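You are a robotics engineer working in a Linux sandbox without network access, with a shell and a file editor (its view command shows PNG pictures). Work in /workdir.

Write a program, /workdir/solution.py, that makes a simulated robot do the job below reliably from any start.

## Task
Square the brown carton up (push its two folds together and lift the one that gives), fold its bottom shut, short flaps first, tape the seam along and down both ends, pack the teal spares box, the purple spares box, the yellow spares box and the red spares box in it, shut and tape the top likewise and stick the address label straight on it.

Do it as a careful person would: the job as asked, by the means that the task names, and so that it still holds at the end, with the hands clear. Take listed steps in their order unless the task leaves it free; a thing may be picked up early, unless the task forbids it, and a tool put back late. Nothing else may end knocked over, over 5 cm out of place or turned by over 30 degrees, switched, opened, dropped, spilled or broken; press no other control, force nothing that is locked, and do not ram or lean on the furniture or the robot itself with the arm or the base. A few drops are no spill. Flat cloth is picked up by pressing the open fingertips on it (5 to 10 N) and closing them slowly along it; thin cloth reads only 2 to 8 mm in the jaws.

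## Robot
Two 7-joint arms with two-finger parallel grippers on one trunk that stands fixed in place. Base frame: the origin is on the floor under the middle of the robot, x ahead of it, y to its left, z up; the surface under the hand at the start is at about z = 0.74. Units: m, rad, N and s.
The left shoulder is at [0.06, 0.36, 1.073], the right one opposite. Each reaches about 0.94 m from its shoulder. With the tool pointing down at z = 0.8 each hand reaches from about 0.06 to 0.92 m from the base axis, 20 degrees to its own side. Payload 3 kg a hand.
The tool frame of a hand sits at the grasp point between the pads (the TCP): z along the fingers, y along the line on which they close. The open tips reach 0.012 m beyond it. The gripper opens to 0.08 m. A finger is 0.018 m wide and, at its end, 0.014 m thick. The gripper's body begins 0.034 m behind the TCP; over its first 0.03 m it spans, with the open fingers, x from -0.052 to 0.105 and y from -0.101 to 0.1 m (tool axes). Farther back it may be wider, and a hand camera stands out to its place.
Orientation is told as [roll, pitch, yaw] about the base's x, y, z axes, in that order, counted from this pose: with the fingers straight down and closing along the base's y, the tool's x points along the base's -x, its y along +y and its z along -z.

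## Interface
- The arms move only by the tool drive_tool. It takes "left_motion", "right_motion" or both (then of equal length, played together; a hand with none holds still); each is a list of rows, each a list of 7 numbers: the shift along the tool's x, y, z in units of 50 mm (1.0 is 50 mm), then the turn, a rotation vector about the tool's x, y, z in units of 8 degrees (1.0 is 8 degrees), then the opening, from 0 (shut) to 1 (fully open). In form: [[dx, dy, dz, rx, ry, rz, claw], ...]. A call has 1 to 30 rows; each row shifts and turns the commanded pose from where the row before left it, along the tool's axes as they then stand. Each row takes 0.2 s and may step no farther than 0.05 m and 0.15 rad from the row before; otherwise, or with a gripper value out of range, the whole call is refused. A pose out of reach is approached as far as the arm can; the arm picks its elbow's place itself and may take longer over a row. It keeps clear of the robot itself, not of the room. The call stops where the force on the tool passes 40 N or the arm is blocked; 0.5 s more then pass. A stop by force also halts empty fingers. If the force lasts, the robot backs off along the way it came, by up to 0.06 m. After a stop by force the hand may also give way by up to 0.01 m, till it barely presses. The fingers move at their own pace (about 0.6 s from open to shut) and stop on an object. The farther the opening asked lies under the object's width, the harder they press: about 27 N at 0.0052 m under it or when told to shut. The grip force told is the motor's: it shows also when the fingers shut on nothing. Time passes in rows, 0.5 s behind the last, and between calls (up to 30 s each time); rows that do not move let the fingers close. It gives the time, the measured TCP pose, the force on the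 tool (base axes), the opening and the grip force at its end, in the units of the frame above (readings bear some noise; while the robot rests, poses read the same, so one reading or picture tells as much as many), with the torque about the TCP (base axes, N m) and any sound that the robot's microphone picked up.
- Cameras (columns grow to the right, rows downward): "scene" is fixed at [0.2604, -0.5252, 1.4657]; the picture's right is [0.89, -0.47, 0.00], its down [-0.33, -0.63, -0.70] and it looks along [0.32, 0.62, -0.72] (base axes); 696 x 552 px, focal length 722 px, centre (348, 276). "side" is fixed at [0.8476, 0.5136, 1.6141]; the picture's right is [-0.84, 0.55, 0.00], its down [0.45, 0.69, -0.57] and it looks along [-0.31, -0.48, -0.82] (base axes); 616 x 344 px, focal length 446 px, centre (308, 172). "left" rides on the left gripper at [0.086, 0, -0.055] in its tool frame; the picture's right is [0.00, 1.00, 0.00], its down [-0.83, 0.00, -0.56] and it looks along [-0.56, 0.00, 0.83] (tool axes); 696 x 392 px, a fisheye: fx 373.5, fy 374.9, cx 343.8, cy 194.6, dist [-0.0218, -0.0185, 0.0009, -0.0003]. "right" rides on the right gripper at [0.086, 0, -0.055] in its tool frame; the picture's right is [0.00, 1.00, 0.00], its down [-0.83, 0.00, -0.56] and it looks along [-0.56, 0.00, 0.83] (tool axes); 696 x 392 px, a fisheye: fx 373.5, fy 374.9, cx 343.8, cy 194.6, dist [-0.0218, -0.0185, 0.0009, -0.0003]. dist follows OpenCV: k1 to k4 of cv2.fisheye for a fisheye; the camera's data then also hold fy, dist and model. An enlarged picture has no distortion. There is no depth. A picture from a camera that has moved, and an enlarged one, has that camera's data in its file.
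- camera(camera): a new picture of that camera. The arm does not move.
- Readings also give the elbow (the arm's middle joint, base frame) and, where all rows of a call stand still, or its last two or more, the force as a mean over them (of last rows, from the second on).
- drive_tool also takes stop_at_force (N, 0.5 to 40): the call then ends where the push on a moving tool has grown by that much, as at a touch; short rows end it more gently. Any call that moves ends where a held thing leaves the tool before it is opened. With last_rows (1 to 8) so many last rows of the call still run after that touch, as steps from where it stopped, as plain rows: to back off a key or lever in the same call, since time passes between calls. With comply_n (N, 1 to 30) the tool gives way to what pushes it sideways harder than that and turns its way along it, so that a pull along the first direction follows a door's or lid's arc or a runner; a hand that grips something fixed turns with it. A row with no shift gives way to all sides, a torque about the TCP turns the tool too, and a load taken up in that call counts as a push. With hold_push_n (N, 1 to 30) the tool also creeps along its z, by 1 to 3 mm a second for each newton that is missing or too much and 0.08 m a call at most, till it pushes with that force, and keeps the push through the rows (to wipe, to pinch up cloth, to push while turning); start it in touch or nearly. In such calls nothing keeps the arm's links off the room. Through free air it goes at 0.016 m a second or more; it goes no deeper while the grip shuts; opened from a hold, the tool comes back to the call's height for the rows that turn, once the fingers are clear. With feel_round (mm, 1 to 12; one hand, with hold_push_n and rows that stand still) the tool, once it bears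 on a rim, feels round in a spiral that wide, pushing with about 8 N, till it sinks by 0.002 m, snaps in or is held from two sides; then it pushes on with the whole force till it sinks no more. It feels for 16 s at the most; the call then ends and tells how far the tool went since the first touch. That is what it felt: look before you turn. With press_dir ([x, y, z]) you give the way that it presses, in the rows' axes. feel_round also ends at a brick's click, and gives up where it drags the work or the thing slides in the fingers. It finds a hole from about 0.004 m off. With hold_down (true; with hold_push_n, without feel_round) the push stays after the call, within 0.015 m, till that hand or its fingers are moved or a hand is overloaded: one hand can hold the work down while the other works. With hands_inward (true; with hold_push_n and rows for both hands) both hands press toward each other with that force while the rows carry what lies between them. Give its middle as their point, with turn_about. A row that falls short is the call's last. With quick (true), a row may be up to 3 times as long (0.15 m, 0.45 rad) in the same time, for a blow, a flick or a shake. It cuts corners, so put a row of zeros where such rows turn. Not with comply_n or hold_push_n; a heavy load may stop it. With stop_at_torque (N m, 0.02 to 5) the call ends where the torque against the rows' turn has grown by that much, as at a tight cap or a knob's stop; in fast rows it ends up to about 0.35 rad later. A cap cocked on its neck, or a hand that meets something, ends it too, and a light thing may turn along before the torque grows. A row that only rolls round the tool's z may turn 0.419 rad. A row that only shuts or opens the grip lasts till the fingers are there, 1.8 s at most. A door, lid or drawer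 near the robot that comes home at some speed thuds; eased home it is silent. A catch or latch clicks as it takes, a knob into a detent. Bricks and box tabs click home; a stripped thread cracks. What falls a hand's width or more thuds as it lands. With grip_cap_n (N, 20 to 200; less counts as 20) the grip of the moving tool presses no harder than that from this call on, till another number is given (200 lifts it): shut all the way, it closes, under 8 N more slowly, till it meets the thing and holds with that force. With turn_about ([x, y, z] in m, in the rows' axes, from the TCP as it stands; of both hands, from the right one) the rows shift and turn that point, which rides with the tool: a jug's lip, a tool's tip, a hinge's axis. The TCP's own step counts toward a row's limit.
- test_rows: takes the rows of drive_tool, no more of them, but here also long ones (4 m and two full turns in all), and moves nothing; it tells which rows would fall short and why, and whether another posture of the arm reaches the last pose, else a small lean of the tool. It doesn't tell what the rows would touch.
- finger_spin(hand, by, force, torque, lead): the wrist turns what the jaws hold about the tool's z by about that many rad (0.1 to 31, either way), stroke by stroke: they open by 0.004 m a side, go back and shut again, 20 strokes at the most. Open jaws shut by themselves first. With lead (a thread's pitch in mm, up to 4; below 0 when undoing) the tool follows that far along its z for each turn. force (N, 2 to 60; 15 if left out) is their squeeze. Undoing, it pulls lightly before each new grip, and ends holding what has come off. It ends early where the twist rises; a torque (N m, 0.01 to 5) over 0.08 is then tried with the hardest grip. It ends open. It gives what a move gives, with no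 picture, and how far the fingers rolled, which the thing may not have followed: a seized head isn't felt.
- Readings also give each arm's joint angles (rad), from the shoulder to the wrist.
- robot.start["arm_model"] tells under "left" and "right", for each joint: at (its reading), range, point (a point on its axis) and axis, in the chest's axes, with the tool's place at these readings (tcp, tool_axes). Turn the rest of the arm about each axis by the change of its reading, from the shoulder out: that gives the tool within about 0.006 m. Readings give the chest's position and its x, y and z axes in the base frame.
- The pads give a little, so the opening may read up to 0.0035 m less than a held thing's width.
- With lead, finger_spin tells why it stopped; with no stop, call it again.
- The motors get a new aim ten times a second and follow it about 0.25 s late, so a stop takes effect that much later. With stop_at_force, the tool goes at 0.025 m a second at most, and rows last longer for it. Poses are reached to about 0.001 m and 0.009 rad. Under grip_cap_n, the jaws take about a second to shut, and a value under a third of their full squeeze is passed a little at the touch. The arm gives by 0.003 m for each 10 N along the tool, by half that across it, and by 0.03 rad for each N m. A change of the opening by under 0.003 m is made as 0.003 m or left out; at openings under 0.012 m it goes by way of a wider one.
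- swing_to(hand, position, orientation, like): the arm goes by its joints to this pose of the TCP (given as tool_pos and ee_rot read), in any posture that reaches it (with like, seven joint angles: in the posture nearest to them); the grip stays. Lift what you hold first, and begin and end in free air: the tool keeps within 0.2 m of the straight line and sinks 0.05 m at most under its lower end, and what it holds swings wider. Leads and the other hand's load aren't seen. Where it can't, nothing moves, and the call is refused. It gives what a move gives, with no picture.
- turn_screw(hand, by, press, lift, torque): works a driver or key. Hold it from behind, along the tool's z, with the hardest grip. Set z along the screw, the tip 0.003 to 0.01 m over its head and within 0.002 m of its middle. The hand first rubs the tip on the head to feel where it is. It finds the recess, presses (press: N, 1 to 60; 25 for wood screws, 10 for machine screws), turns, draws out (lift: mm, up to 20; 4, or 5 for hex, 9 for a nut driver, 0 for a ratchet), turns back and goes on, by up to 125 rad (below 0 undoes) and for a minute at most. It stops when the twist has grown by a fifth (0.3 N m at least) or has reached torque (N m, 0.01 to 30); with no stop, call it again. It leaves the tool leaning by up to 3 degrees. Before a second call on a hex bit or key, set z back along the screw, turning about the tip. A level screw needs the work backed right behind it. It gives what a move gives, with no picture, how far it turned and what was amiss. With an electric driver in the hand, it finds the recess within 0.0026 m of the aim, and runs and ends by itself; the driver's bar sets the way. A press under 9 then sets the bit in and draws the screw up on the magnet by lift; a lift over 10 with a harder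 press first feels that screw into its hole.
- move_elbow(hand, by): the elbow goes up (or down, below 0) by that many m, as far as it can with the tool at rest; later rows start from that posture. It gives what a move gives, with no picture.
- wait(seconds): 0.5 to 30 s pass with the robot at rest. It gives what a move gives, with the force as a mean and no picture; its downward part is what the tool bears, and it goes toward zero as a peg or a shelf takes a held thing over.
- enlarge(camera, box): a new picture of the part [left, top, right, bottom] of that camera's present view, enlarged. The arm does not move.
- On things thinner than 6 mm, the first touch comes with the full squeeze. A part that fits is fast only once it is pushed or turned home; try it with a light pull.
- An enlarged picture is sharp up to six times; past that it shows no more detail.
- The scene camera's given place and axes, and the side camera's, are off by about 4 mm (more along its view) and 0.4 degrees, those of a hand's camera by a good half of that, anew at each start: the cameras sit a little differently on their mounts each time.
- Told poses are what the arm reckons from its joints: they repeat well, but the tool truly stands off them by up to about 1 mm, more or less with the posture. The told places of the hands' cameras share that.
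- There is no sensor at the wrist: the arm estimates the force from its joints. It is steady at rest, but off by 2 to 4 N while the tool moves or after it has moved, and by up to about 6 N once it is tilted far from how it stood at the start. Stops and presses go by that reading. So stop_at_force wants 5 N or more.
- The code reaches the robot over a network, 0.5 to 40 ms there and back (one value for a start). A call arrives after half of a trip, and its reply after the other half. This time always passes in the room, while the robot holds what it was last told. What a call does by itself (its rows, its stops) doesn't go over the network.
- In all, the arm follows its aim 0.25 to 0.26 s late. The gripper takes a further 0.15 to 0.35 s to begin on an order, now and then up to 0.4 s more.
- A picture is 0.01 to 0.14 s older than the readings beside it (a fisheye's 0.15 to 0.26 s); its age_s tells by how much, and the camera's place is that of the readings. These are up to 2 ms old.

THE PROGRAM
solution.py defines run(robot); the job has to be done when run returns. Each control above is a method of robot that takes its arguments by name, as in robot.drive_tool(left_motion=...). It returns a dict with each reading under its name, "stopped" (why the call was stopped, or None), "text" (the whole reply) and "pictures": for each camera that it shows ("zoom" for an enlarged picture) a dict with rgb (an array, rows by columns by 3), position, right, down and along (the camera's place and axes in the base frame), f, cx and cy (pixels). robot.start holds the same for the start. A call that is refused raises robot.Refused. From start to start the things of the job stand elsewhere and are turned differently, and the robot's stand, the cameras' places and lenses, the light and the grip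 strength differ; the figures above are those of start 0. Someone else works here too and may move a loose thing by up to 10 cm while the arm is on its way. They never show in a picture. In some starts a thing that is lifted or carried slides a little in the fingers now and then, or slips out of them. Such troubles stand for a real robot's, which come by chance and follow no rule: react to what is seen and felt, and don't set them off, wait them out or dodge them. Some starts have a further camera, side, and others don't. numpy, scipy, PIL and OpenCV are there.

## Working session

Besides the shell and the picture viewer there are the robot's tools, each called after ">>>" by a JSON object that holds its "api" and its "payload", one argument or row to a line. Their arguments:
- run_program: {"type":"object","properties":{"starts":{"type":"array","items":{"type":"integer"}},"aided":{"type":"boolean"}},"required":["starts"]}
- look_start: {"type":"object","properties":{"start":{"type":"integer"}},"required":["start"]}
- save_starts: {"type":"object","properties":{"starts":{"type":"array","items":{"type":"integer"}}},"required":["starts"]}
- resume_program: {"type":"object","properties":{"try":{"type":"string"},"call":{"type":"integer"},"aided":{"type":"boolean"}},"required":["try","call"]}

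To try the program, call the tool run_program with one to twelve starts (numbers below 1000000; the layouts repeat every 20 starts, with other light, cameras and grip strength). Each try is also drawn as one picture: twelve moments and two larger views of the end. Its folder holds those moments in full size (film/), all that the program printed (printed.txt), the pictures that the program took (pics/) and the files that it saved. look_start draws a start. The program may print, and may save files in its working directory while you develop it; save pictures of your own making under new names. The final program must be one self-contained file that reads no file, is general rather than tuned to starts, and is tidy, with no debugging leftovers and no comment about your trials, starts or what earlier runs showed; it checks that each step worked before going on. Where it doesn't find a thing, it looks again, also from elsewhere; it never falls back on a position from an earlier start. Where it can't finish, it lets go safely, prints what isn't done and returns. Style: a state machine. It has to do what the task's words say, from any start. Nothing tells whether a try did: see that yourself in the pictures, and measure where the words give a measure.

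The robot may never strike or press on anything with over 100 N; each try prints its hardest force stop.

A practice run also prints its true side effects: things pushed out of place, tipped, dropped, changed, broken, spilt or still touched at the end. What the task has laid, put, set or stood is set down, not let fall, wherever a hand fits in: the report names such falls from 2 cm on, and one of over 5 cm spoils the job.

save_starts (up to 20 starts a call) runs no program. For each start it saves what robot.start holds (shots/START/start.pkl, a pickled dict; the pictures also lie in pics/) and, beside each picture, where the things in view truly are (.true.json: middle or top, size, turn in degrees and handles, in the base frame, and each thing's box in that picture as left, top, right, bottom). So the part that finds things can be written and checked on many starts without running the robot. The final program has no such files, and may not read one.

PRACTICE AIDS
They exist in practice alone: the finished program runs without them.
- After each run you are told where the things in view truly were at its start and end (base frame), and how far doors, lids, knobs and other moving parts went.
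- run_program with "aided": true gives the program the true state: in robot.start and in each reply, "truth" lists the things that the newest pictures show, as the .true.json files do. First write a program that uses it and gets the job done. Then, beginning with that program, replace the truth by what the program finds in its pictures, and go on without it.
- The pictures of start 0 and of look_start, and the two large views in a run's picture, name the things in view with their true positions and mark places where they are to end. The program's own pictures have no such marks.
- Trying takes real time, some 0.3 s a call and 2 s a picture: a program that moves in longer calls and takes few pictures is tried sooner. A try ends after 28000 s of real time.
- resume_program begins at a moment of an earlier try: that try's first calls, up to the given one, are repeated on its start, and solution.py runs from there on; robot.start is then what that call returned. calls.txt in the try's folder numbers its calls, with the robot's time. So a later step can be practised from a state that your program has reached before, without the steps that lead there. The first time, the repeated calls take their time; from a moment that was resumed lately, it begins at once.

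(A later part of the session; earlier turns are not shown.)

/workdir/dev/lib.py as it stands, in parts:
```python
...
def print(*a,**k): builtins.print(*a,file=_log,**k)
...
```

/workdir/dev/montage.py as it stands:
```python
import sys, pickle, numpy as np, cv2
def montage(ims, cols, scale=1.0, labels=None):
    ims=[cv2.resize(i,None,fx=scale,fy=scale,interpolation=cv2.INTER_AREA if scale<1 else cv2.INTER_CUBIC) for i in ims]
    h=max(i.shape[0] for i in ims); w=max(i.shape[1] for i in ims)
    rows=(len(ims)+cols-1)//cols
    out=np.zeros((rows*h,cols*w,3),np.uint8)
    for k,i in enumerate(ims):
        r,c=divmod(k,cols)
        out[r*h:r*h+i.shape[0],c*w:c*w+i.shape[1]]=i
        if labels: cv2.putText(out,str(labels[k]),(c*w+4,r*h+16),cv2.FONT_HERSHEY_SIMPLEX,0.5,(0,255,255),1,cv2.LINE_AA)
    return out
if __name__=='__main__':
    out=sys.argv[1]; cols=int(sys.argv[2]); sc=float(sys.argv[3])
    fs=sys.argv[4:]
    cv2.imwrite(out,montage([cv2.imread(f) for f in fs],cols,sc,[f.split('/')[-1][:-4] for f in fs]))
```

```bash
cd /workdir && sed -n 1,330p src/p5_job.py
```

```text
# ------------------------------------------------------------------- the job

FOUND = 0.55                            # the share of an outline that has to be seen
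ROOM = 0.006                            # the least gap between a hand and a thing
USUAL_PLACE = Frame(0.535, -0.09, 27)   # where both arms reach all round the carton
TAPE_LEG = 0.046                        # how far the tape goes down each end
LABEL_OFFSET = 0.039                    # the label's middle lies this far beside the seam
STEPS = ('square the carton up', 'fold its bottom shut', 'tape its bottom', 'pack the boxes',
         'fold its top shut', 'tape its top', 'stick the label on')


class Job:
    """The state machine: each state is a method that returns the next one."""

    def __init__(self, robot):
        self.robot = robot
        self.arms = Arms(robot)
        self.eyes = {hand: Eye() for hand in HANDS}
        self.carton, self.label = FlatCarton(), Label()
        self.leaflet, self.gun = Leaflet(), Gun()
        self.boxes = [Box(colour, size) for colour, size in BOX_SIZES.items()]
        self.place = USUAL_PLACE
        self.gun_home = None
        self.piles = {-1: TABLE + 2 * SKIN, 1: TABLE + 2 * SKIN}
        self.held = None                # the goal at which a held thing may be put down
        self.done = 0                   # how many of the STEPS
        self.troubles = Counter()

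    def run(self):
        state = self.survey
        while state:
            try:
                following = state()
                self.arms.rest(*HANDS)
                state = following
            except (Trouble, self.robot.Refused) as trouble:
                print(f'{state.__name__}: {trouble}')
                self.troubles[state.__name__] += 1
                if not self.let_go() or self.troubles[state.__name__] > 3:
                    break
        if self.done < len(STEPS):
            print('Not done:', ', '.join(STEPS[self.done:]))

    def let_go(self):
        """Put down what is held and take both hands away; False if that fails."""
        arms = self.arms
        for _ in range(3):
            try:
                arms.settle(*HANDS)
                if arms.way_back:
                    arms.move(**arms.way_back, step=0.01)
                arms.move(*(backed(Goal(*arms.aim[hand]), 0.025) for hand in HANDS), step=0.01)
                if self.held:
                    self.put_down(*self.held)
                arms.rest(*HANDS)
                return True
            except (Trouble, self.robot.Refused) as trouble:
                print(f'letting go: {trouble}')
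        return False

    # ---- looking

    def shoot(self, *hands):
        return [View(self.robot.camera(camera=hand)['pictures'][hand], self.eyes[hand],
                     self.arms.pose(hand), self.arms.width(hand)) for hand in hands]

    def look(self, **goals):
        self.arms.travel(**goals, hold=1)
        return self.shoot(*goals)

    def overview(self, yaw=0):
        views = []
        for ahead, tilt in ((-0.06, 2), (0.13, 20)):
            views += self.look(**{
                hand: viewpoint(Frame(0.55, s * 0.26, yaw)(ahead), 0.53 / cos(tilt), yaw, tilt)
                for hand, s in SIDE.items()})
        return views

    def find(self, thing, views):
        """Search for a thing near where it was, then everywhere; True if it is found."""
        before = thing.values.copy()
        for allowed in (around(before, 0.13), around(before, 3)):
            if isinstance(thing, Box):
                allowed &= ~around(self.gun.frame(*ROLL), 0.07) & ~around(self.gun.frame(-0.09), 0.08)
            if allowed.any():
                thing.search(views, allowed)
                fit([thing], views)
                if thing.support > FOUND:
                    return True
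        thing.values[:] = before
        return False

    def still_there(self, thing, views):
        """Refine a thing's place from close by; True if it has not been moved."""
        before = thing.values.copy()
        fit([thing], views, reaches=(10, 5, 3))
        shift = thing.values - before
        return thing.support > FOUND and np.hypot(*shift[:2]) < 0.008 and abs(shift[2]) < 6

    def locate(self, *things):
        """Find things on the table, looking from other sides for those that are missed."""
        for yaw in (0, 70, -70):
            views = self.overview(yaw)
            things = [thing for thing in things if not self.find(thing, views)]
            if not things:
                return
        raise Trouble('not found: ' + ', '.join(type(thing).__name__ for thing in things))

    def look_at_carton(self, *guesses):
        """See which of the guesses the carton is; return its index and the views."""
        for swing in (35, -25):
            frame = guesses[0].frame
            target = frame(z=getattr(guesses[0], 'middle', 0.0))
            views = self.look(**{hand: viewpoint(target, 0.45, frame.yaw - s * 90 - swing, 32)
                                 for hand, s in SIDE.items()})
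            found = [guess.support if self.find(guess, views) else 0 for guess in guesses]
            if max(found) > FOUND:
                self.carton = guesses[int(np.argmax(found))]
                return int(np.argmax(found)), views
        raise Trouble('the carton is not as it should be')

    # ---- picking and placing

    def pick_up(self, hand, goal, width):
        """From above the goal, take hold of a thing of that width and lift it."""
        arms = self.arms
        arms.settle(hand)
        arms.go(hand, backed(goal, 0.07))
        if arms.go(hand, goal, step=0.01, hold=1, touch=12):
            raise Trouble('the fingers met something on the way down')
        arms.go(hand, goal._replace(grip=0.0), hold=4)
        self.held = hand, goal
        self.check_hold(hand, width)
        arms.go(hand, backed(goal._replace(grip=0.0), 0.06), step=0.015, hold=1)
        self.check_hold(hand, width)

    def check_hold(self, hand, width):
        if self.arms.width(hand) < 0.005:
            self.held = None
        if not width - 0.005 < self.arms.width(hand) < width + 0.003:
            raise Trouble(f'the {hand} hand does not hold the thing as it should')

    def put_down(self, hand, goal):
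        arms = self.arms
        holding = goal._replace(grip=0.0)
        arms.travel(**{hand: backed(holding, 0.07)})
        arms.go(hand, backed(holding, 0.025))
        arms.go(hand, holding, step=0.005, hold=2, touch=10)
        arms.go(hand, Goal(grip=goal.grip), hold=3)
        self.held = None
        arms.go(hand, backed(goal, 0.08), step=0.02)

    def take_box(self, box, packing, obstacles):
        """Take a box with the left hand, after a last look at it; return the grasp."""
        for last in (False, True):
            grasp = best_grasp(box, packing, obstacles)
            if grasp is None:
                raise Trouble(f'no room for the hand at the {box.colour} box')
            if last:
                break
            if not self.still_there(box, self.look(left=backed(grasp, 0.13)._replace(grip=1.0))):
                raise Trouble(f'the {box.colour} box has moved')
        if np.trace(grasp.R.T @ self.arms.aim['left'][1]) < 2.9:
            self.arms.travel(left=backed(grasp, 0.13))
        across = abs(box.frame.R.T @ grasp.R[:, 1])
        self.pick_up('left', grasp, box.size[across.argmax()])
        return grasp

    def take_gun(self):
        view = viewpoint(self.gun.frame(-0.02), 0.3, self.gun.frame.yaw + 90, 8)
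        views = self.look(right=view)
        if not self.find(self.gun, views):
            self.locate(self.gun)
            raise Trouble('the tape gun has moved')
        views = views + self.look(right=on_handle(self.gun, 0.2, 1.0))
        if not self.still_there(self.gun, views):
            raise Trouble('the tape gun has moved')
        self.pick_up('right', on_handle(self.gun), 0.023)

    # ---- making room

    def fixed(self):
        return [self.label, self.leaflet]

    def others(self, box):
        return [*self.fixed(), self.gun, *(other for other in self.boxes if other is not box)]

    def stages(self, place):
        """The carton at a working place: on its open top, on its side and upright."""
        return (Carton(place, lying=False, shut=False),
                Carton(Frame(*place.origin[:2], 8), lying=True, shut=True),
                Carton(place, lying=False, shut=True, long=-15))

    def work_sweep(self, place):
        """Points of the room that the work at a place needs once the carton stands."""
        inverted, lying, upright = self.stages(place)
        taping = gun_at(upright.top, HALF_LENGTH + 0.03, -TAPE_LEG, -8)
        return np.concatenate([LAY_DOWN.sweep(inverted, lying), SET_UPRIGHT.sweep(lying, upright),
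                               gun_points(taping)])

    def choose_place(self):
        """The working place nearest to the usual one that keeps clear of the fixed things."""
        def merit(shift):
            place = Frame(*(USUAL_PLACE.origin[:2] + shift), USUAL_PLACE.yaw)
            room = min(clearance(self.work_sweep(place), self.fixed()),
                       clearance(hand_points(label_pinch(self.label)), self.stages(place)[2:]))
            return min(room, 0.015) - 0.05 * np.hypot(*shift), *place.origin[:2]
        _, x, y = max(map(merit, product((0, -0.025, -0.05), np.arange(-0.08, 0.03, 0.02))))
        return Frame(x, y, USUAL_PLACE.yaw)

    def opening_sweep(self, flat):
        """Points of the room that squaring the carton and standing it up need."""
        standing = STAND_UP.sweep(Carton(flat, lying=True, shut=False), self.stages(self.place)[0])
        return np.concatenate([squaring_sweep(flat), standing,
                               body_points(FlatCarton(*flat.origin[:2], flat.yaw))])

    def make_room(self, points):
        """Move the gun or one box out of the way; False if all is clear already."""
        upright = self.stages(self.place)[2]
        if clearance(points, [self.gun]) < ROOM / 2:
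            self.park_gun(points)
            return True
        awkward = [box for box in self.boxes if clearance(points, [box]) < ROOM / 2
                   or best_grasp(box, True, [upright, *self.others(box)]) is None]
        if not awkward:
            return False
        nearness = {box: np.linalg.norm(box.frame() - awkward[0].frame()) for box in self.boxes}
        for box in awkward + sorted(self.boxes, key=nearness.get):
            if self.shift_box(box, points, upright) or box in awkward and self.drag_box(box):
                return True
        raise Trouble('there is no room for the boxes')

    def park_gun(self, points):
        for distance in np.arange(0.02, 0.15, 0.01):
            parked = Gun(*self.gun.values)
            parked.values[1] -= distance
            if clearance(points, [parked]) > 2 * ROOM:
                break
        self.take_gun()
        self.put_down('right', on_handle(parked))
        self.gun = parked

    def shift_box(self, box, points, upright):
        """Set a box down where it is out of the way and easy to pack, if that can be."""
        obstacles = [self.carton, *self.others(box)]
        grasp = best_grasp(box, False, obstacles)
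        if grasp is None:
            return False
        spots = sorted(product(np.arange(0.45, 0.73, 0.03), np.arange(0.17, 0.42, 0.03), (0, -90)),
                       key=lambda spot: np.hypot(*(spot[:2] - box.values[:2])) - spot[2] / 3000)
        others = [other for other in self.boxes if other is not box]
        easy = [other for other in others if best_grasp(other, True, [upright, *self.others(other)])]
        for x, y, yaw in spots:
            moved = box.at(x, y, yaw + box.frame.yaw - twist('left', grasp))
            if (clearance(body_points(moved), obstacles) > 0.025
                    and clearance(points, [moved]) > 2 * ROOM
                    and clearance(left_arm_points([carried(grasp, box, moved)]), obstacles) > ROOM
                    and best_grasp(moved, True, [upright, *self.others(box)])
                    and all(best_grasp(other, True, [upright, moved, *self.others(other)])
                            for other in easy)):
                grasp = self.take_box(box, False, obstacles)
                self.put_down('left', carried(grasp, box, moved))
                box.values[:] = moved.values
                return True
        return False

    def drag_box(self, box):
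        """Draw a box that cannot be gripped out into the open, if that can be."""
        obstacles = [self.carton, *self.others(box)]
        least = min(clearance(body_points(box), obstacles) - 0.001, ROOM)
        for distance, heading in product((0.035, 0.06), range(-180, 180, 30)):
            shift = rz(heading) @ vec(distance, 0, 0)
            moved = box.at(*(box.values[:2] + shift[:2]), box.frame.yaw)
            way = np.concatenate([body_points(box) + u * shift for u in (0.1, 0.3, 0.6)])
            if (clearance(way, obstacles) < least or not within_reach(moved)
                    or clearance(body_points(moved), obstacles) < 0.02
                    or best_grasp(moved, False, obstacles) is None):
                continue
            for start in box_presses(box):
                end = carried(start, box, moved)
                if (clearance(left_arm_points([start, backed(start, 0.05), end]), obstacles) > ROOM
                        and leftmost(end) < FREE_TO_THE_LEFT + 0.025):
                    self.drag('left', start, end)
                    return True
        return False

    def drag(self, hand, start, end):
        """Press the fingertips on a thing at start and draw it along to end."""
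        arms = self.arms
        arms.travel(**{hand: backed(start, 0.05)})
        arms.go(hand, backed(start, 0.008), step=0.01, hold=1)
        arms.go(hand, [start, end], step=0.004, turn=1.0, hold=1)
        arms.go(hand, backed(end, 0.05), step=0.02)

    # ---- states

    def survey(self):
        """Find all things, and learn from several views how the cameras sit."""
        things = [self.carton, self.label, self.leaflet, self.gun, *self.boxes]
        views = self.overview()
        for thing in things:
            self.find(thing, views)
        for yaw in (-75, 85):
            views += self.look(left=viewpoint(vec(0.58, 0.22, TABLE), 0.38, yaw, 10),
                               right=viewpoint(vec(0.58, -0.3, TABLE), 0.38, yaw, 10))
        missed = [thing for thing in things if not self.find(thing, views)]
        seen = [thing for thing in things if thing not in missed + [self.leaflet]]
        fit(seen, views, self.eyes.values(), (10, 6, 4, 3))
        fit([self.leaflet], views)
        if missed:
            self.locate(*missed)
        self.gun_home = Gun(*self.gun.values)
        self.place = self.choose_place()
        return self.clear

    def clear(self):
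        """Make room round the flat carton and at the working place."""
        self.locate(self.carton, self.gun, *self.boxes)
        flat = self.carton.frame
        for distance in np.arange(0, 0.11, 0.01):
            target = flat.moved(y=-distance)
            if clearance(self.opening_sweep(target), [self.label]) > ROOM * (2 if distance else 1):
                break
        if self.make_room(np.concatenate([self.opening_sweep(target), self.work_sweep(self.place)])):
            return self.clear
        if distance:
            self.drag('right', on_flat(flat), on_flat(target))
            return self.clear
        return self.square
```

```bash
cd /workdir && sed -n 331,620p src/p5_job.py; cat dev/harness.py; cat dev/S dev/B dev/T; cat dev/w.py dev/ed.py
```

```text
    def square(self):
        """Push the two folds together, lift the one that gives, and bend it past square."""
        arms = self.arms
        arms.travel(*squaring_approach(self.carton.frame)[0], hold=1)
        if not self.still_there(self.carton, self.shoot(*HANDS)):
            return self.clear
        flat = self.carton.frame
        arms.settle(*HANDS)
        arms.both(squaring_approach(flat)[1:2])
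        if arms.both(squaring_approach(flat)[2:], step=0.01, hold=1, touch=12):
            raise Trouble('the fingers came down on something')
        arms.both(squaring_arc(flat, [2]), step=0.003, hold=1)
        arms.both(squaring_arc(flat, np.linspace(2, 20, 13)[1:]), hold=2)
        arms.both(squaring_arc(flat, np.linspace(20, OVERBEND, 27)[1:]), hold=2)
        arms.wait(25)
        arms.wait(20)
        arms.both(squaring_lay_down(flat), hold=2)
        arms.both(squaring_release(flat)[:1], step=0.004, hold=2)
        arms.both(squaring_release(flat)[1:], step=0.02)
        return self.stand_up

    def turn_over(self, turn, end):
        """Take the carton between both hands and set it down a quarter turn on."""
        arms, start = self.arms, self.carton
        arms.travel(*pair(over_side, start))
        arms.both([turn.at(start, 0, 0.025, 0.08, max(turn.swing, -20)), turn.at(start, 0, 0.025, 0.06)])
        if arms.both([turn.at(start, 0, 0.025)], step=0.02, hold=1, touch=12):
            raise Trouble('the hands met something beside the carton')
        arms.both([turn.at(start, 0, 0.003)], step=0.01, hold=2)
        free = arms.force('left') - arms.force('right')
        arms.both([turn.at(start, 0, -0.005)], step=0.002, hold=2)
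        squeeze = (arms.force('left') - arms.force('right') - free) @ start.frame.R[:, 1] / 2
        if abs(squeeze) < 2:
            raise Trouble('the carton is not between the hands')
        arms.both(turn.carry(start, end, -0.005), step=0.015, hold=1)
        arms.both([turn.at(end, 90, -0.005)], step=0.003, hold=2)
        arms.both([turn.at(end, 90, 0.025), turn.at(end, 90, 0.03, 0.06)], step=0.012)
        arms.both([pair(over_side, end)])

    def stand_up(self):
        """Stand the squared carton on its open top."""
        inverted = self.stages(self.place)[0]
        frame = self.carton.frame
        which, _ = self.look_at_carton(Carton(frame, lying=True, shut=False), inverted,
                                       FlatCarton(*frame.origin[:2], frame.yaw))
        if which == 2:
            return self.clear
        self.done = 1
        if which == 0:
            self.turn_over(STAND_UP, inverted)
            self.carton = inverted
        return self.spread

    def spread(self):
        """Bend the long flaps outward, out of the way of the short ones."""
        shut = self.carton.shut
        self.look_at_carton(Carton(self.carton.frame, lying=False, shut=shut))
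        arms, top = self.arms, self.carton.top
        arms.travel(*pair(in_long_flap, top, 0, 0.01, 0.05))
        angles = np.linspace(-10, -38 if shut else -30, 3)
        arms.both([pair(in_long_flap, top, 0, 0.012)]
                  + [pair(in_long_flap, top, angle) for angle in angles], step=0.01, hold=3)
        arms.both([pair(in_long_flap, top, -5, 0.004, above) for above in (0, 0.05)], step=0.02)
        return self.pack if shut else self.fold_short

    def fold_short(self):
        """Fold the short flaps in, well past level, so that they stay down."""
        shut = self.carton.shut
        self.look_at_carton(Carton(self.carton.frame, False, shut, long=-12))
        arms, top = self.arms, self.carton.top
        arms.travel(*pair(on_short_flap, top, 0, 0.012, 0.05))
        arms.both([pair(on_short_flap, top, 0, 0.012)], step=0.02)
        arms.both([pair(on_short_flap, top, a) for a in np.linspace(0, 150, 17)[1:]],
                  step=0.012, hold=2)
        arms.wait(20)
        arms.both([pair(on_short_flap, top, a) for a in np.linspace(150, 70, 10)[1:]], step=0.012)
        arms.both([pair(on_short_flap, top, 70, 0, 0.08)])
        return self.fold_long

    def fold_long(self):
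        """Fold the long flaps down over the short ones."""
        shut = self.carton.shut
        self.look_at_carton(Carton(self.carton.frame, False, shut, short=80, long=-12))
        arms, top = self.arms, self.carton.top
        arms.travel(*pair(on_long_flap, top, -20, 0.014, 0.05))
        arms.both([pair(on_long_flap, top, -20, 0.012)]
                  + [pair(on_long_flap, top, a) for a in np.linspace(-20, 91, 16)],
                  step=0.012, hold=2)
        arms.wait(20)
        arms.both([pair(on_long_flap, top, 91, 0, 0.08)], step=0.01)
        return self.tape

    def tape(self):
        """Tape the seam from the far end to the near one while the left hand holds it shut."""
        arms, shut = self.arms, self.carton.shut
        self.look_at_carton(Carton(self.carton.frame, False, shut, short=85, long=50))
        self.done = 5 if shut else 2
        arms.rest(*HANDS)
        self.take_gun()
        top = self.carton.top.moved(z=SKIN)
        flat_hand = top.R @ ry(-10) @ DOWN
        arms.travel(left=Goal(top(-0.03, 0, 0.09), flat_hand, 0.7))
        arms.go('left', Goal(top(-0.03, 0, 0.05)))
        arms.go('left', Goal(top(-0.03, 0, 0.007)), step=0.006, hold=2)
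        arms.go('right', [arms.shifted('right', 0.24 * UP), gun_at(top, 0.06, 0.04, 10, y=-0.18)])
        self.check_hold('right', 0.023)
        self.tape_far_end(top)
        leaning_hand = top.R @ leaning(1, 27, -90)
        beside = top(0, 0.06) - leaning_hand @ FINGER_EDGE
        arms.go('left', [Goal(top(-0.05, 0, 0.05)), Goal(top(-0.04, 0.12, 0.08)),
                         Goal(beside + 0.03 * UP, leaning_hand, 1.0)])
        arms.go('left', Goal(beside - 0.008 * UP), step=0.008, hold=2)
        self.tape_near_end(top)
        arms.move(arms.shifted('left', 0.1 * UP), arms.shifted('right', 0.1 * UP))
        arms.go('right', Goal(vec(0.45, -0.35, 1.08), self.held[1].R))
        self.put_down(*self.held)
        return self.check_tape

    def roll(self, top, path, step=0.008):
        """Take the roller along a path of (x, z, slant) over the seam."""
        self.arms.go('right', [gun_at(top, *place) for place in path], step=step, turn=3.5, hold=2)

    def roller_push(self, normal, free_torque):
        """The push on the roller along a normal, from the torque about the TCP."""
        lever = np.cross(self.arms.pose('right')[1] @ DOWN @ (ROLLER - HANDLE), normal)
        return (self.arms.torque('right') - free_torque) @ lever / (lever @ lever)

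    def tape_far_end(self, top):
        """Press the tape's end onto the far wall and roll up over the edge."""
        arms, r = self.arms, ROLLER_RADIUS
        wall, slant = HALF_LENGTH + SKIN, -8
        arms.go('right', [gun_at(top, 0.15, 0.03, 0, y=-0.05), gun_at(top, 0.15, -0.03, slant)])
        self.roll(top, [(wall + r + 0.006, -TAPE_LEG, slant)])
        free, x = arms.torque('right'), wall + r - 0.005
        for _ in range(5):
            self.roll(top, [(x, -TAPE_LEG, slant)], step=0.004)
            push = self.roller_push(top.R[:, 0], free)
            if push > 4.3:
                break
            x -= min(0.004, (5.2 - push) / 600)
        else:
            raise Trouble('the roller does not meet the far wall')
        self.roll(top, [(x, z, slant) for z in np.linspace(-TAPE_LEG, 0, 9)[1:]])
        self.roll(top, [(x - 0.002, 0.006, slant), (wall - 0.002, r - 0.002, slant),
                        (wall - 0.012, r - 0.003, slant), (wall - 0.025, r - 0.006, slant),
                        (0.07, r - 0.006, -5)])

    def tape_near_end(self, top):
        """Roll along the seam and down the near wall, and cut the tape there."""
        arms, r = self.arms, ROLLER_RADIUS
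        wall, slant = -HALF_LENGTH - SKIN, 62
        self.roll(top, [(0, r - 0.006, 15), (-0.06, r - 0.006, 42), (wall + 0.01, r - 0.006, slant)])
        self.roll(top, [(wall - 0.004, r - 0.004, slant), (wall - 0.011, 0.005, slant),
                        (wall - r - 0.001, -0.004, slant)])
        self.roll(top, [(wall - r + 0.006, -0.008, slant)], step=0.004)
        self.roll(top, [(wall - r + 0.006, -TAPE_LEG, slant)])
        self.roll(top, [(wall - r + 0.001, -TAPE_LEG, slant)])
        arms.heard = ''
        for depth in (-0.006, -0.003, 0.0, 0.002, 0.004, 0.006, 0.008):
            arms.go('right', gun_at(top, wall + depth, 0.026 - TAPE_LEG, 36, point=BLADE),
                    step=0.004, turn=3.5, hold=2)
            if 'snap' in arms.heard:
                break
        else:
            raise Trouble('the tape was not cut')
        arms.go('right', arms.shifted('right', -0.03 * top.R[:, 0]), step=0.01)

    def check_tape(self):
        """See that the flaps stay shut and the tape runs along the seam and down both ends."""
        shut = self.carton.shut
        self.look_at_carton(Carton(self.carton.frame, False, shut, short=90, long=90))
        top = self.carton.top.moved(z=SKIN)
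        self.look(**{hand: viewpoint(top(s * 0.1, 0, -0.02), 0.3, top.yaw - s * 90 - 60, 35)
                     for hand, s in SIDE.items()})
        self.done = 6 if shut else 3
        return self.stick_label if shut else self.lay_down

    def lay_down(self):
        """Turn the carton onto its side."""
        _, lying, _ = self.stages(self.place)
        self.turn_over(LAY_DOWN, lying)
        self.carton = lying
        return self.set_upright

    def set_upright(self):
        """Turn the carton onto its taped bottom."""
        upright = Carton(self.place, lying=False, shut=True)
        self.look_at_carton(Carton(self.carton.frame, lying=True, shut=True))
        self.arms.rest(*HANDS)
        self.turn_over(SET_UPRIGHT, upright)
        self.carton = upright
        return self.spread

    def pack(self):
        """Set the next box onto the lower of the two piles in the carton."""
        arms = self.arms
        if not self.boxes:
            self.done = 4
            return self.fold_short
        self.look_at_carton(Carton(self.carton.frame, False, True, long=-14))
        self.locate(*self.boxes)
        arms.rest('right')
        box, frame = self.boxes[0], self.carton.frame
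        if best_grasp(box, True, [self.carton, *self.others(box)]) is None:
            self.make_room(body_points(self.carton))
            return self.pack
        grasp = self.take_box(box, True, [self.carton, *self.others(box)])
        side = min(self.piles, key=self.piles.get)
        R = frame.R @ rz(side * 90) @ ry(PACKING_TILT) @ DOWN
        depth = max(self.piles[side] + box.size[2] - 0.001, TABLE + 0.057)
        inside = Goal(at_height(frame(0, side * 0.021), depth), R, 0.0)
        arms.travel(left=inside._replace(p=at_height(inside.p, 1.0)), hold=1)
        self.check_hold('left', box.size[1])
        self.shoot('left')
        arms.settle('left')
        arms.go('left', Goal(at_height(inside.p, 0.9)), step=0.02)
        arms.go('left', inside, step=0.008, hold=2, touch=12)
        if arms.pose('left')[0][2] > depth + 0.01:
            arms.go('left', Goal(at_height(inside.p, 1.0)), step=0.02)
            raise Trouble(f'the {box.colour} box does not go in')
        arms.go('left', Goal(grip=(box.size[1] + 0.012) / OPENING), hold=3)
        self.held = None
        arms.go('left', Goal(at_height(inside.p, 1.0)), step=0.02, hold=1)
        self.shoot('left')
        self.piles[side] += box.size[2]
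        self.boxes.remove(box)
        return self.pack

    def stick_label(self):
        """Peel the label off its feeder, lay it beside the seam and press it on."""
        arms, label = self.arms, self.label
        view = viewpoint(label.frame(z=FEEDER_HEIGHT), 0.24, label.frame.yaw, 15)
        if not self.find(label, self.look(left=view)):
            self.locate(label)
            raise Trouble('the label has moved')
        first, before, under, pinch = label_pinch(label)
        upright = pinching(label.frame.yaw, 90)
        arms.travel(left=Goal(first.p + 0.08 * UP, upright, first.grip))
        arms.go('left', first, hold=1)
        arms.settle('left')
        arms.go('left', [before, under], step=0.01, hold=2)
        arms.go('left', pinch, step=0.004, hold=2)
        arms.go('left', Goal(grip=0.0), hold=4)
        arms.go('left', [Goal(pinch.p + label.frame.R @ vec(x, 0, z)) for x, z in
                         ((0.005, 0.02), (0.022, 0.05), (0.04, 0.08), (0.04, 0.13))], step=0.008, hold=2)
        self.shoot('left')
        spot = self.carton.top.moved(y=LABEL_OFFSET, z=SKIN)
        arms.go('left', [Goal(arms.aim['left'][0] + vec(-0.03, 0, 0.06), upright),
                         Goal(spot(-0.01, 0, 0.16), pinching(spot.yaw, 90)),
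                         Goal(spot(-0.005, 0, 0.12), pinching(spot.yaw, 45))], hold=2)
        self.shoot('left')
        arms.go('left', [Goal(spot(x, 0, z), pinching(spot.yaw, steep)) for x, z, steep in
                         ((-0.005, 0.085, 45), (-0.015, 0.07, 45), (-0.026, 0.052, 46),
                          (-0.034, 0.038, 48))], step=0.005, hold=2)
        self.shoot('left')
        R = spot.R @ rx(10) @ ry(22) @ rz(170) @ DOWN
        touching = spot(0.046, 0, 0.009 * sin(22) + 0.014 * sin(10)) - TIP * R[:, 2]
        away = Goal(spot(0.13, -0.12, 0.13), rz(160) @ DOWN, 0.0)
        arms.travel(right=away)
        arms.go('right', [Goal(spot(0.1, 0, 0.06), R), Goal(touching + 0.02 * UP)], hold=1)
        arms.go('right', Goal(touching - 0.004 * UP), step=0.004, hold=2)
        arms.go('left', Goal(spot(-0.03, 0, 0.04), grip=0.15), hold=3)
        arms.go('left', Goal(spot(-0.065, 0, 0.045)), step=0.003, hold=2)
        arms.go('left', Goal(spot(-0.104, 0.02, 0.1)))
        arms.go('right', [Goal(spot(0.06, 0, 0.05)), away])
        arms.rest('right')
        arms.travel(left=Goal(spot(0.04, 0, 0.04), spot.R @ DOWN, 0.0))
        for x in (0.04, 0.0, -0.04):
            arms.go('left', [Goal(spot(x, 0, 0.03)), Goal(spot(x, 0, TIP - 0.004))], step=0.006, hold=2)
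            arms.go('left', Goal(spot(x, 0, 0.04)), step=0.01)
        return self.finish

    def finish(self):
        """See that the label sticks, and leave the gun where it was found."""
        top = self.carton.top
        self.look(left=viewpoint(top(), 0.3, top.yaw, 10))
        self.done = 7
        self.locate(self.gun)
        if np.linalg.norm(self.gun.frame() - self.gun_home.frame()) > 0.015:
            self.take_gun()
            self.put_down('right', on_handle(self.gun_home))
        return None


def run(robot):
    Job(robot).run()
"""dev wrapper: logging, truth comparison, checkpoints"""
import sys,os,pickle,time,builtins,traceback,json
sys.path.insert(0,'/workdir/dev')
import sol
from sol import *
np.set_printoptions(precision=4,suppress=True,linewidth=220)
LOG=open('log.txt','a',buffering=1)
def log(*a): builtins.print(*a,file=LOG)
sol.print=lambda *a: (log('!!',*a),builtins.print(*a))
def r(v,n=3): return str(np.round(v,n).tolist()).replace(', ',' ')
WATCH=(); WATCHCAM=('scene',)
def watch(s,rep):
    T=s.T; f=vec(*T['brown carton']['centre']); out=f"carton{r(f)} {T['brown carton']['yaw']}/{T['brown carton'].get('tilt')}"
    g=s.fresh.get('red tape gun')
    if g:
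        R=Rotation.from_euler('xyz',rep['right_ee_rot']).as_matrix(); p=vec(*rep['right_tool_pos'])
        out+=f" gun{r((vec(*g['centre'])-p)@R*1e3,0)} h{r((vec(*g['handles'][0])-p)@R*1e3,0)} w{rep['right_grip_width']} g{rep['right_gripper_force']} F{r(rep['right_force'],0)}"
    return out
class Spy:
    def __init__(s,robot,n=0): s._r=robot; s.start=robot.start; s.Refused=robot.Refused; s.n=n; s.T={}; s.fresh={}; s.t=robot.start['time']; s.calls=open('trace.txt','a',buffering=1); s.note(robot.start)
    def note(s,rep):
        if rep.get('truth'):
            s.fresh={t['name']:t for t in rep['truth']}; s.T.update(s.fresh)
    def __getattr__(s,name):
        def f(**kw):
            if LIMIT and s.n>=LIMIT: raise Stop()
            rep=getattr(s._r,name)(**kw); s.n+=1; s.note(rep); s.t=rep.get('time',s.t)
            if name!='camera':
                fr=[x for x in traceback.extract_stack() if x.filename.endswith('sol.py') and x.name not in('move','go','both','run','travel','<lambda>')]
                hs=[h for h in HANDS if h+'_motion' in kw or kw.get('hand')==h] or HANDS
                heard=[l[7:] for l in rep['text'].split('\n') if l.startswith('heard')]
                line=f"{s.n} {s.t:.0f}s {'>'.join(f'{x.name}:{x.lineno}' for x in fr[-2:])} "+' '.join(f"{h[0].upper()}{r(rep[h+'_tool_pos'])} F{r(rep[h+'_force'],1)} T{r(rep[h+'_wrist_torque'],2)} w{rep[h+'_grip_width']} g{rep[h+'_gripper_force']} q{r(rep[h+'_joint angles'],1)} el{r(rep[h+'_elbow'],2)}" for h in hs)+f" {heard or ''} {rep['stopped'] or ''}"
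                s.calls.write(line+'\n')
                odd=[x for x in heard if set(x.replace(',',' ').split())-{'rip'}]
                if rep['stopped'] or odd or 'out of reach' in rep['text']: log('   ',s.n,f"{fr[-1].name}:{fr[-1].lineno}",name,odd or '',(rep['stopped'] or '')[:100],[l[:150] for l in rep['text'].split('\n') if 'out of reach' in l] or '')
                if WATCH and fr[-1].name in WATCH:
                    for cam in WATCHCAM: q=s._r.camera(camera=cam); s.note(q)
                    s.n+=len(WATCHCAM); log('   W',s.n,fr[-1].name,watch(s,rep))
                if rep['left_elbow'][1]>0.45: log('    elbow',s.n,rep['left_elbow'])
            return rep
        return f
def name(t): return t.colour if isinstance(t,Box) else type(t).__name__+('' if not isinstance(t,Carton) else '/'+'SL'[t.lying]+'os'[t.shut])
def versus(t,T):
    try:
        if isinstance(t,FlatCarton): c=T['brown carton']; yaw=c['yaw']+90; P=vec(*c['centre'])+rz(yaw)@vec(0,-.08,0); per=360
        elif isinstance(t,Carton):
            f=vec(*T['brown carton']['centre']); k=T.get('brown carton back wall'); fl=' '.join(''.join(w[0] for w in n.split()[2:4])+f"={v['now']:.0f}" for n,v in T.items() if 'now' in v and 'carton' in n and abs(v['now'])>.5)
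            if k is None: return f" true front {r(f)} yaw {T['brown carton']['yaw']} {fl}"
            P=(f+k['centre'])/2; return f" err{r((t.values[:2]-P[:2])*1e3,1)} z{P[2]:.3f} yaw {T['brown carton']['yaw']} {fl}"
        elif isinstance(t,Box): c=T[t.colour+' spares box']; yaw=c['yaw']+90; P=vec(*c['centre']); per=90 if t.colour=='yellow' else 180
        elif isinstance(t,Label): c=T['address label']; yaw=c['yaw']+90; P=vec(*c['centre']); per=360
        elif isinstance(t,Gun): c=T['red tape gun']; yaw=c['yaw']; P=vec(*c['centre']); per=360
        else: return ''
        return f" err{r([*((t.values[:2]-P[:2])*1e3),wrap(t.values[2]-yaw,per)],1)}"
    except KeyError: return ''
def desc(t,T): return f"{name(t)}{r(t.values[:2])} {r(t.values[2:],0 if len(t.values)>3 else 1)} s{t.support:.2f}{versus(t,T)}"
class Stop(BaseException): pass
STATES=[n for n,f in vars(Job).items() if callable(f)]; STATES=STATES[STATES.index('survey'):]
class DevJob(Job):
    until=None
    def shoot(s,*hands):
        v=Job.shoot(s,*hands[:1]); s.T=dict(s.robot.fresh)
        for h in hands[1:]: v+=Job.shoot(s,h); s.T.update(s.robot.fresh)
        for i,(h,x) in enumerate(zip(hands,v)): pickle.dump((x.picture,s.eyes[h].values.copy(),s.eyes[h].grey,s.arms.pose(h),s.arms.width(h),s.T),open(f'view{s.robot.n-len(hands)+i+1:03d}.pkl','wb')) if SAVE else 0
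        return v
    def find(s,t,views):
        ok=Job.find(s,t,views); v=versus(t,s.T)
        if not ok or isinstance(t,Carton) or t.support<0.75: log('    ',s.robot.n,'find' if ok else 'MISS',desc(t,s.T if ok else {}))
        return ok
    def still_there(s,t,views):
        ok=Job.still_there(s,t,views); log('    ',s.robot.n,'near' if ok else 'MOVED',desc(t,s.T)); return ok
    def choose_place(s):
        p=Job.choose_place(s); log('     place',r(p.origin[:2]),*[r(e.values*[1e3,1e3,1e3,1,1,1],1) for e in s.eyes.values()],desc(s.leaflet,{})); return p
def wrapstate(n):
    def f(s,*a,**k):
        if not a and not k and sys._getframe(1).f_code.co_name=='run':
            log(f'[{s.robot.n}|{s.robot.t:.0f}s] {n}')
            d={k:v for k,v in vars(s).items() if k not in('robot','arms','survey')}; pickle.dump((n,d,s.arms.aim,s.arms.grip),open(f'ck{s.robot.n:03d}.pkl','wb'))
            if n==s.until: raise Stop()
        return getattr(Job,n)(s,*a,**k)
    f.__name__=n; return f
for n in STATES: setattr(DevJob,n,wrapstate(n))
SAVE=True
def main(robot,ck=None,until=None,state=None,watch=(),cams=('scene',),limit=None):
    global WATCH,WATCHCAM,LIMIT; WATCH=watch; WATCHCAM=cams; LIMIT=limit
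    n=int(ck[-7:-4]) if ck else 0
    job=DevJob(Spy(robot,n)); job.until=until
    if ck:
        st,d,job.arms.aim,job.arms.grip=pickle.load(open(ck,'rb')); vars(job).update(d); job.survey=getattr(job,state or st)
    try: job.run()
    except Stop: pass
    except Exception: log(traceback.format_exc()); raise
    log('END done',job.done,dict(job.troubles),f'{job.robot.t:.0f}s')
#!/bin/bash
# S [args of harness.main]: build and install the dev stub
cd /workdir; python3 src/build.py; python3 -m pyflakes dev/sol.py 2>/dev/null
cat > solution.py <<EOT
import sys; sys.path.insert(0,'/workdir/dev')
import harness
def run(robot): harness.main(robot,$1)
EOT
python3 -c "import sys; sys.path.insert(0,'dev'); import sol"
#!/bin/bash
# brief log of the last N runs: troubles, misses, odd finds
cd /workdir; for d in $(ls -d runs/* | tail -${1:-1}); do echo "== $d $(grep -c . $d/trace.txt)"; awk '/^\[/{st=$0;next} /MISS (Carton\/So|Flat)/&&st~/stand_up/{next} /!!|END|MISS|MOVED|stopped|reach|elbow|Trace|Error|\[.[a-r]|\[.[t-z]|CHECK/{ if(st!=last){printf "%s\n",st;last=st}; print substr($0,1,170)}' $d/log.txt | head -${2:-25}; done
#!/bin/bash
# T run start from to [q]: trace lines
cd /workdir; awk -v a=$3 -v b=$4 '$1>=a&&$1<=b' runs/$(printf %03d $1)_start$2/trace.txt | if [ -z "$5" ]; then sed -E 's/ q\[[^]]*\] el\[[^]]*\]//g'; else sed -E 's/F\[[^]]*\] T\[[^]]*\] //g'; fi | sed -E 's/^([0-9]+) [0-9]+s ([a-z_]+:[0-9]+>)?/\1 /; s/0\././g' | cut -c1-200
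"""offline helpers: load saved views of a run"""
import sys,pickle,glob,time; sys.path.insert(0,'/workdir/dev')
from sol import *
np.set_printoptions(precision=4,suppress=True,linewidth=200)
def rundir(run,start=None): return sorted(glob.glob(f'/workdir/runs/{int(run):03d}_start{start if start is not None else "*"}'))[0]
def load(d,*ns):
    vs=[];T={}
    for n in ns:
        pic,mount,grey,pose,width,t=pickle.load(open(f'{d}/view{n:03d}.pkl','rb')); e=Eye(); e.values=mount; e.grey=grey
        vs.append(View(pic,e,pose,width)); T.update(t)
    return vs,T
def draw(v,things,k=1.5,flip=True):
    im=cv2.resize(v.picture['rgb'][...,::-1],None,fx=k,fy=k,interpolation=cv2.INTER_CUBIC); im[cv2.resize(v.open,im.shape[1::-1])<.5]//=2
    for t in things:
        for j in range(len(t.parts())):
            o=Outline(t,j,v,3)
            for a in getattr(o,'missing',[]): cv2.circle(im,tuple(np.round((a+.5)*k-.5).astype(int)),1,(255,0,255),-1)
            if len(o.edge):
                for a,e in zip(o.pixels(),o.errors()): cv2.circle(im,tuple(np.round((a+.5)*k-.5).astype(int)),1,(0,255,0) if abs(e)<1 else (0,0,255) if e>0 else (255,0,0),-1)
    return im[::-1,::-1].copy() if flip and v.picture['down'][2]>0 else im
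def save(ims,cols=2,name='m'):
    while len(ims)%cols: ims.append(ims[0]*0)
    cv2.imwrite(f'/workdir/v/{name}.png',np.vstack([np.hstack(ims[i:i+cols]) for i in range(0,len(ims),cols)]))
def ck(d,n): return pickle.load(open(f'{d}/ck{n:03d}.pkl','rb'))[1]
_oi=Outline.__init__
def draw2(v,things,k=2,box=None):
    im=cv2.resize(v.picture['rgb'][...,::-1],None,fx=k,fy=k,interpolation=cv2.INTER_CUBIC); im[cv2.resize(v.open,im.shape[1::-1])<.5]//=2
    for t in things:
        for c,f in t.parts():
            m=cv2.resize(v.cover(t.frame.to_base(f)),im.shape[1::-1],interpolation=cv2.INTER_LINEAR)>.5
            cs,_=cv2.findContours(m.astype(np.uint8),cv2.RETR_LIST,cv2.CHAIN_APPROX_NONE)
            for q in cs:
                for p in q[::4,0]: im[p[1],p[0]]=(0,255,0)
    if box is not None:
        c=(v.project(box[0])*k).astype(int); h=box[1]; im=cv2.copyMakeBorder(im,h,h,h,h,0)[c[1]:c[1]+2*h,c[0]:c[0]+2*h]
    return im[::-1,::-1].copy() if v.picture['down'][2]>0 else im
def sub(f,*pairs):
    p='/workdir/src/'+[x for x in __import__('os').listdir('/workdir/src') if x.startswith(f'p{f}_')][0]; s=open(p).read()
    for a,b in zip(pairs[::2],pairs[1::2]):
        assert s.count(a)==1,(s.count(a),a); s=s.replace(a,b)
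    open(p,'w').write(s)
def between(f,a,b,new):
    p='/workdir/src/'+[x for x in __import__('os').listdir('/workdir/src') if x.startswith(f'p{f}_')][0]; s=open(p).read()
    assert s.count(a)==1,(s.count(a),a); i=s.index(a); j=s.index(b,i+1) if b else len(s); open(p,'w').write(s[:i]+new+s[j:])
```

```bash
cd /workdir && cat dev/kin.py dev/lay2.py dev/gt.py dev/m.py; for s in 0 1 2 3 4 9; do echo == $s; grep -m3 -E "near Flat" runs/079_start$s/log.txt; grep -E "square|turn_over" runs/079_start$s/trace.txt | head -22 | grep -o "q\[[^]]*\]" | python3 -c "
import sys,numpy as np
q=np.array([[float(x) for x in l.strip()[2:-1].split()] for l in sys.stdin]); print(q[::2].min(0),q[::2].max(0)); print(q[1::2].min(0),q[1::2].max(0))"; done
```

```text
import numpy as np, pickle
from scipy.spatial.transform import Rotation as Rot
_s=pickle.load(open('/workdir/shots/19/start.pkl','rb'))
def _rot(a,t):
    K=np.array([[0,-a[2],a[1]],[a[2],0,-a[0]],[-a[1],a[0],0]]); return np.eye(3)+np.sin(t)*K+(1-np.cos(t))*K@K
class Arm:
    def __init__(s,h,start=_s):
        m=start['arm_model'][h]; s.q0=np.array(m['at']); s.lim=np.array(m['range']); o=np.array(start['chest position'])
        s.P=np.array(m['point'])+o; s.A=np.array(m['axis']); s.A/=np.linalg.norm(s.A,axis=1,keepdims=True)
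        s.t=np.array(m['tcp'])+o; s.R=np.array(m['tool_axes']).T; u,_,v=np.linalg.svd(s.R); s.R=u@v
    def fk(s,q):
        R=np.eye(3); t=np.zeros(3); P=[];Ax=[]
        for i in range(7):
            P.append(R@s.P[i]+t); Ax.append(R@s.A[i])
            Q=_rot(s.A[i],q[i]-s.q0[i]); t=t+R@(s.P[i]-Q@s.P[i]); R=R@Q
        return R@s.t+t,R@s.R,np.array(P),np.array(Ax)
    def ik(s,p,R,q,it=60,centre=0.15):
        q=np.array(q,float); mid=s.lim.mean(1); hw=(s.lim[:,1]-s.lim[:,0])/2
        for k in range(it):
            t,Q,P,Ax=s.fk(q); e=np.r_[p-t,0.3*Rot.from_matrix(R@Q.T).as_rotvec()]
            J=np.vstack([np.cross(Ax,t-P).T,0.3*Ax.T]); Ji=J.T@np.linalg.inv(J@J.T+1e-4*np.eye(6))
            x=(q-mid)/hw; g=-centre*x**5*(k<it-8)
            dq=Ji@e+(np.eye(7)-Ji@J)@g; n=np.abs(dq).max()
            q=np.clip(q+dq*min(1,0.3/max(n,1e-9)),s.lim[:,0],s.lim[:,1])
            if n<1e-4: break
        return q,np.linalg.norm(e)
    def margin(s,q): return np.minimum(q-s.lim[:,0],s.lim[:,1]-q).min()
    def sols(s,p,R,n=30,seed=0):
        rng=np.random.default_rng(seed); out=[]
        for _ in range(n):
            q,e=s.ik(np.array(p,float),R,rng.uniform(s.lim[:,0],s.lim[:,1])*[.6,.5,.6,1,1,1,1],it=120)
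            if e<2e-3 and all(np.abs(q-o).max()>0.8 for o in out): out.append(q)
        return sorted(out,key=lambda q:-s.margin(q))
ARM={h:Arm(h) for h in('left','right')}
from v1 import *
import os
def layout(k):
    T=truth(k); c=T['brown carton']; yaw=c['yaw']+90; P=vec(*c['centre'])+rz(yaw)@vec(0,-.08,0); flat=FlatCarton(P[0],P[1],yaw)
    boxes={}
    for n,s in BOX_SIZES.items():
        t=T.get(n+' spares box')
        if t: b=Box(n,s); b.values[:]=*t['centre'][:2],t['yaw']+90; boxes[n]=b
    t=T['address label']; lab=Label(*t['centre'][:2],t['yaw']+90)
    f=f'/workdir/dev/gun{k}.npy'
    if not os.path.exists(f):
        st=pickle.load(open(f'/workdir/shots/{k}/start.pkl','rb')); p=st['pictures']['right']; v=[View(p,Eye(),toolpose(p),.08)]
        g=Gun(); sc=g.search(v); fit([g],v); print('gun',k,round(sc,2),round(g.support,2),g.values); np.save(f,g.values)
    return flat,boxes,lab,Gun(*np.load(f))
if __name__=='__main__':
  for k in range(20):
    flat,boxes,lab,gun=layout(k); F=flat.frame
    sq=swept(squaring_approach(F)+squaring_arc(F,np.linspace(2,131,14))+squaring_lay_down(F)[::4]+squaring_release(F))
    ly=Carton(Frame(*F(0,0.002)[:2],F.yaw),True,False)
    s=f'{k:2d} sq: fe {clearance(sq,[lab])*1e3:4.0f} gun {clearance(sq,[gun])*1e3:4.0f} bx {[int(clearance(sq,[b])*1e3) for b in boxes.values()]}'
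    for y in (-0.05,-0.09,-0.13):
        W=Frame(.535,y,27); up=Carton(W,False,False); l2=Carton(Frame(.535,y,8),True,True); ur=Carton(W,False,True,0,-15)
        sw=[STAND_UP.sweep(ly,up),np.concatenate([LAY_DOWN.sweep(up,l2),SET_UPRIGHT.sweep(l2,ur)])]
        s+=f' | {y}: fe {[int(clearance(p,[lab])*1e3) for p in sw]} gun {[int(clearance(p,[gun])*1e3) for p in sw]} {int(clearance(hand_points([on_handle(gun)]),[up])*1e3)}'
    print(s.replace(', ',' '))
import sys,re,glob,numpy as np
d=glob.glob(f'/workdir/runs/{int(sys.argv[1]):03d}_start{sys.argv[2]}')[0]; a=np.radians(27); X=np.array([np.cos(a),np.sin(a),0]); Y=np.array([-np.sin(a),np.cos(a),0])
out=[]
for l in open(d+'/trace.txt'):
    if not re.search(r'roll:|tape_near_end:\d+ |tape_far_end:\d+ ',l): 
        if out and out[-1]!='\n': out.append('\n') if 'tape:' not in l else 0
        continue
    m=re.search(r'R\[(.*?)\] F\[(.*?)\] T\[(.*?)\] w(\S+)',l); F,T=(np.array(m[i].split(),float) for i in (2,3))
    out.append(f"{l.split()[0]}:{F@X:.0f},{F[2]:.0f},{T@Y:.2f},{float(m[4])*1e3:.1f}{'S' if 'snap' in l else ''}")
print(d[-12:],' '.join(out))
import sys,glob,cv2,argparse,json
sys.path.insert(0,'/workdir/dev')
from montage import montage
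ap=argparse.ArgumentParser(); ap.add_argument('run'); ap.add_argument('pat',nargs='*',default=['*']); ap.add_argument('-c',type=int,default=3); ap.add_argument('-s',type=float,default=0.7); ap.add_argument('-a',type=int,default=0); ap.add_argument('-b',type=int,default=None); ap.add_argument('-d',default='pics'); ap.add_argument('-o',default='m')
a=ap.parse_args()
d=sorted(glob.glob('/workdir/runs/*'))[-1] if a.run=='L' else glob.glob(f'/workdir/runs/{int(a.run):03d}_*')[0]
fs=sorted(set(f for p in a.pat for f in glob.glob(f'{d}/{a.d}/*{p}*') if f.endswith(('.png','.jpg')) and not f.split('/')[-1].startswith('000_')))[a.a:a.b]
def rd(f):
    i=cv2.imread(f)
    try:
        if json.load(open(f[:-4]+'.json'))['down'][2]>0: i=i[::-1,::-1].copy()
    except Exception: pass
    return i
cv2.imwrite(f'/workdir/v/{a.o}.png',montage([rd(f) for f in fs],min(a.c,len(fs)),a.s,[f.split('/')[-1][:-4] for f in fs])); print(d,len(fs))
== 0
     82 near FlatCarton[0.526 -0.024] [10.7] s0.77 err[-0.4 -1.2 -0.3]
[-2.4 -0.6  2.   2.4  0.1  0.4  1.2] [-1.6  0.2  2.8  2.6  1.   0.7  2.1]
[-0.3  0.3  0.1  2.2 -0.3  0.3  1. ] [0.2 0.6 0.7 2.3 0.8 0.6 1.9]
== 1
     49 near FlatCarton[0.588 -0.087] [6.7] s0.81
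[-1.7 -1.1 -0.1  1.8  0.6  0.5 -0.5] [0.6 0.5 2.1 2.6 2.8 1.3 1.7]
[-0.7  0.1  0.1  1.6 -0.2  0.4 -0.4] [-0.   0.9  0.9  2.2  1.4  1.8  1.8]
== 2
     67 near FlatCarton[0.661 -0.145] [20.4] s0.66
[-0.6  0.1  0.1  1.8 -0.8  0.4 -3.4] [ 0.4  0.9  1.1  2.2 -0.   1.1 -3. ]
[-0.2  0.3  0.1  1.7 -0.1  0.6  1. ] [-0.   0.8  0.4  1.8  0.3  1.2  1.3]
== 3
     69 near FlatCarton[0.573 -0.115] [-0.1] s0.57
[ 0.3 -0.3 -0.4  1.8 -0.   0.5 -0.5] [1.  0.7 0.4 2.6 2.8 1.2 2.1]
[-0.7 -0.1  0.1  1.5 -0.2  0.3 -0.5] [-0.   0.9  0.8  2.3  1.6  1.9  1.8]
== 4
     60 near FlatCarton[0.502 -0.075] [-11.9] s0.82
[ 0.2 -0.3 -0.1  2.1 -0.1  0.3 -0.5] [0.6 0.6 0.3 2.6 2.8 1.4 2. ]
[-0.3 -0.4 -0.3  1.5 -0.1  0.1 -0.7] [0.6 0.9 0.5 2.7 2.  1.9 2.1]
== 9
     66 near FlatCarton[0.483 -0.161] [-0.3] s0.76
[-1.7 -0.8  0.   1.9  0.6  0.4 -0.6] [0.5 0.5 2.4 2.5 2.5 1.2 1.9]
[-0.6 -0.3 -0.   1.7 -0.3  0.1 -0.6] [-0.1  0.8  0.6  2.7  1.5  1.9  1.8]
```

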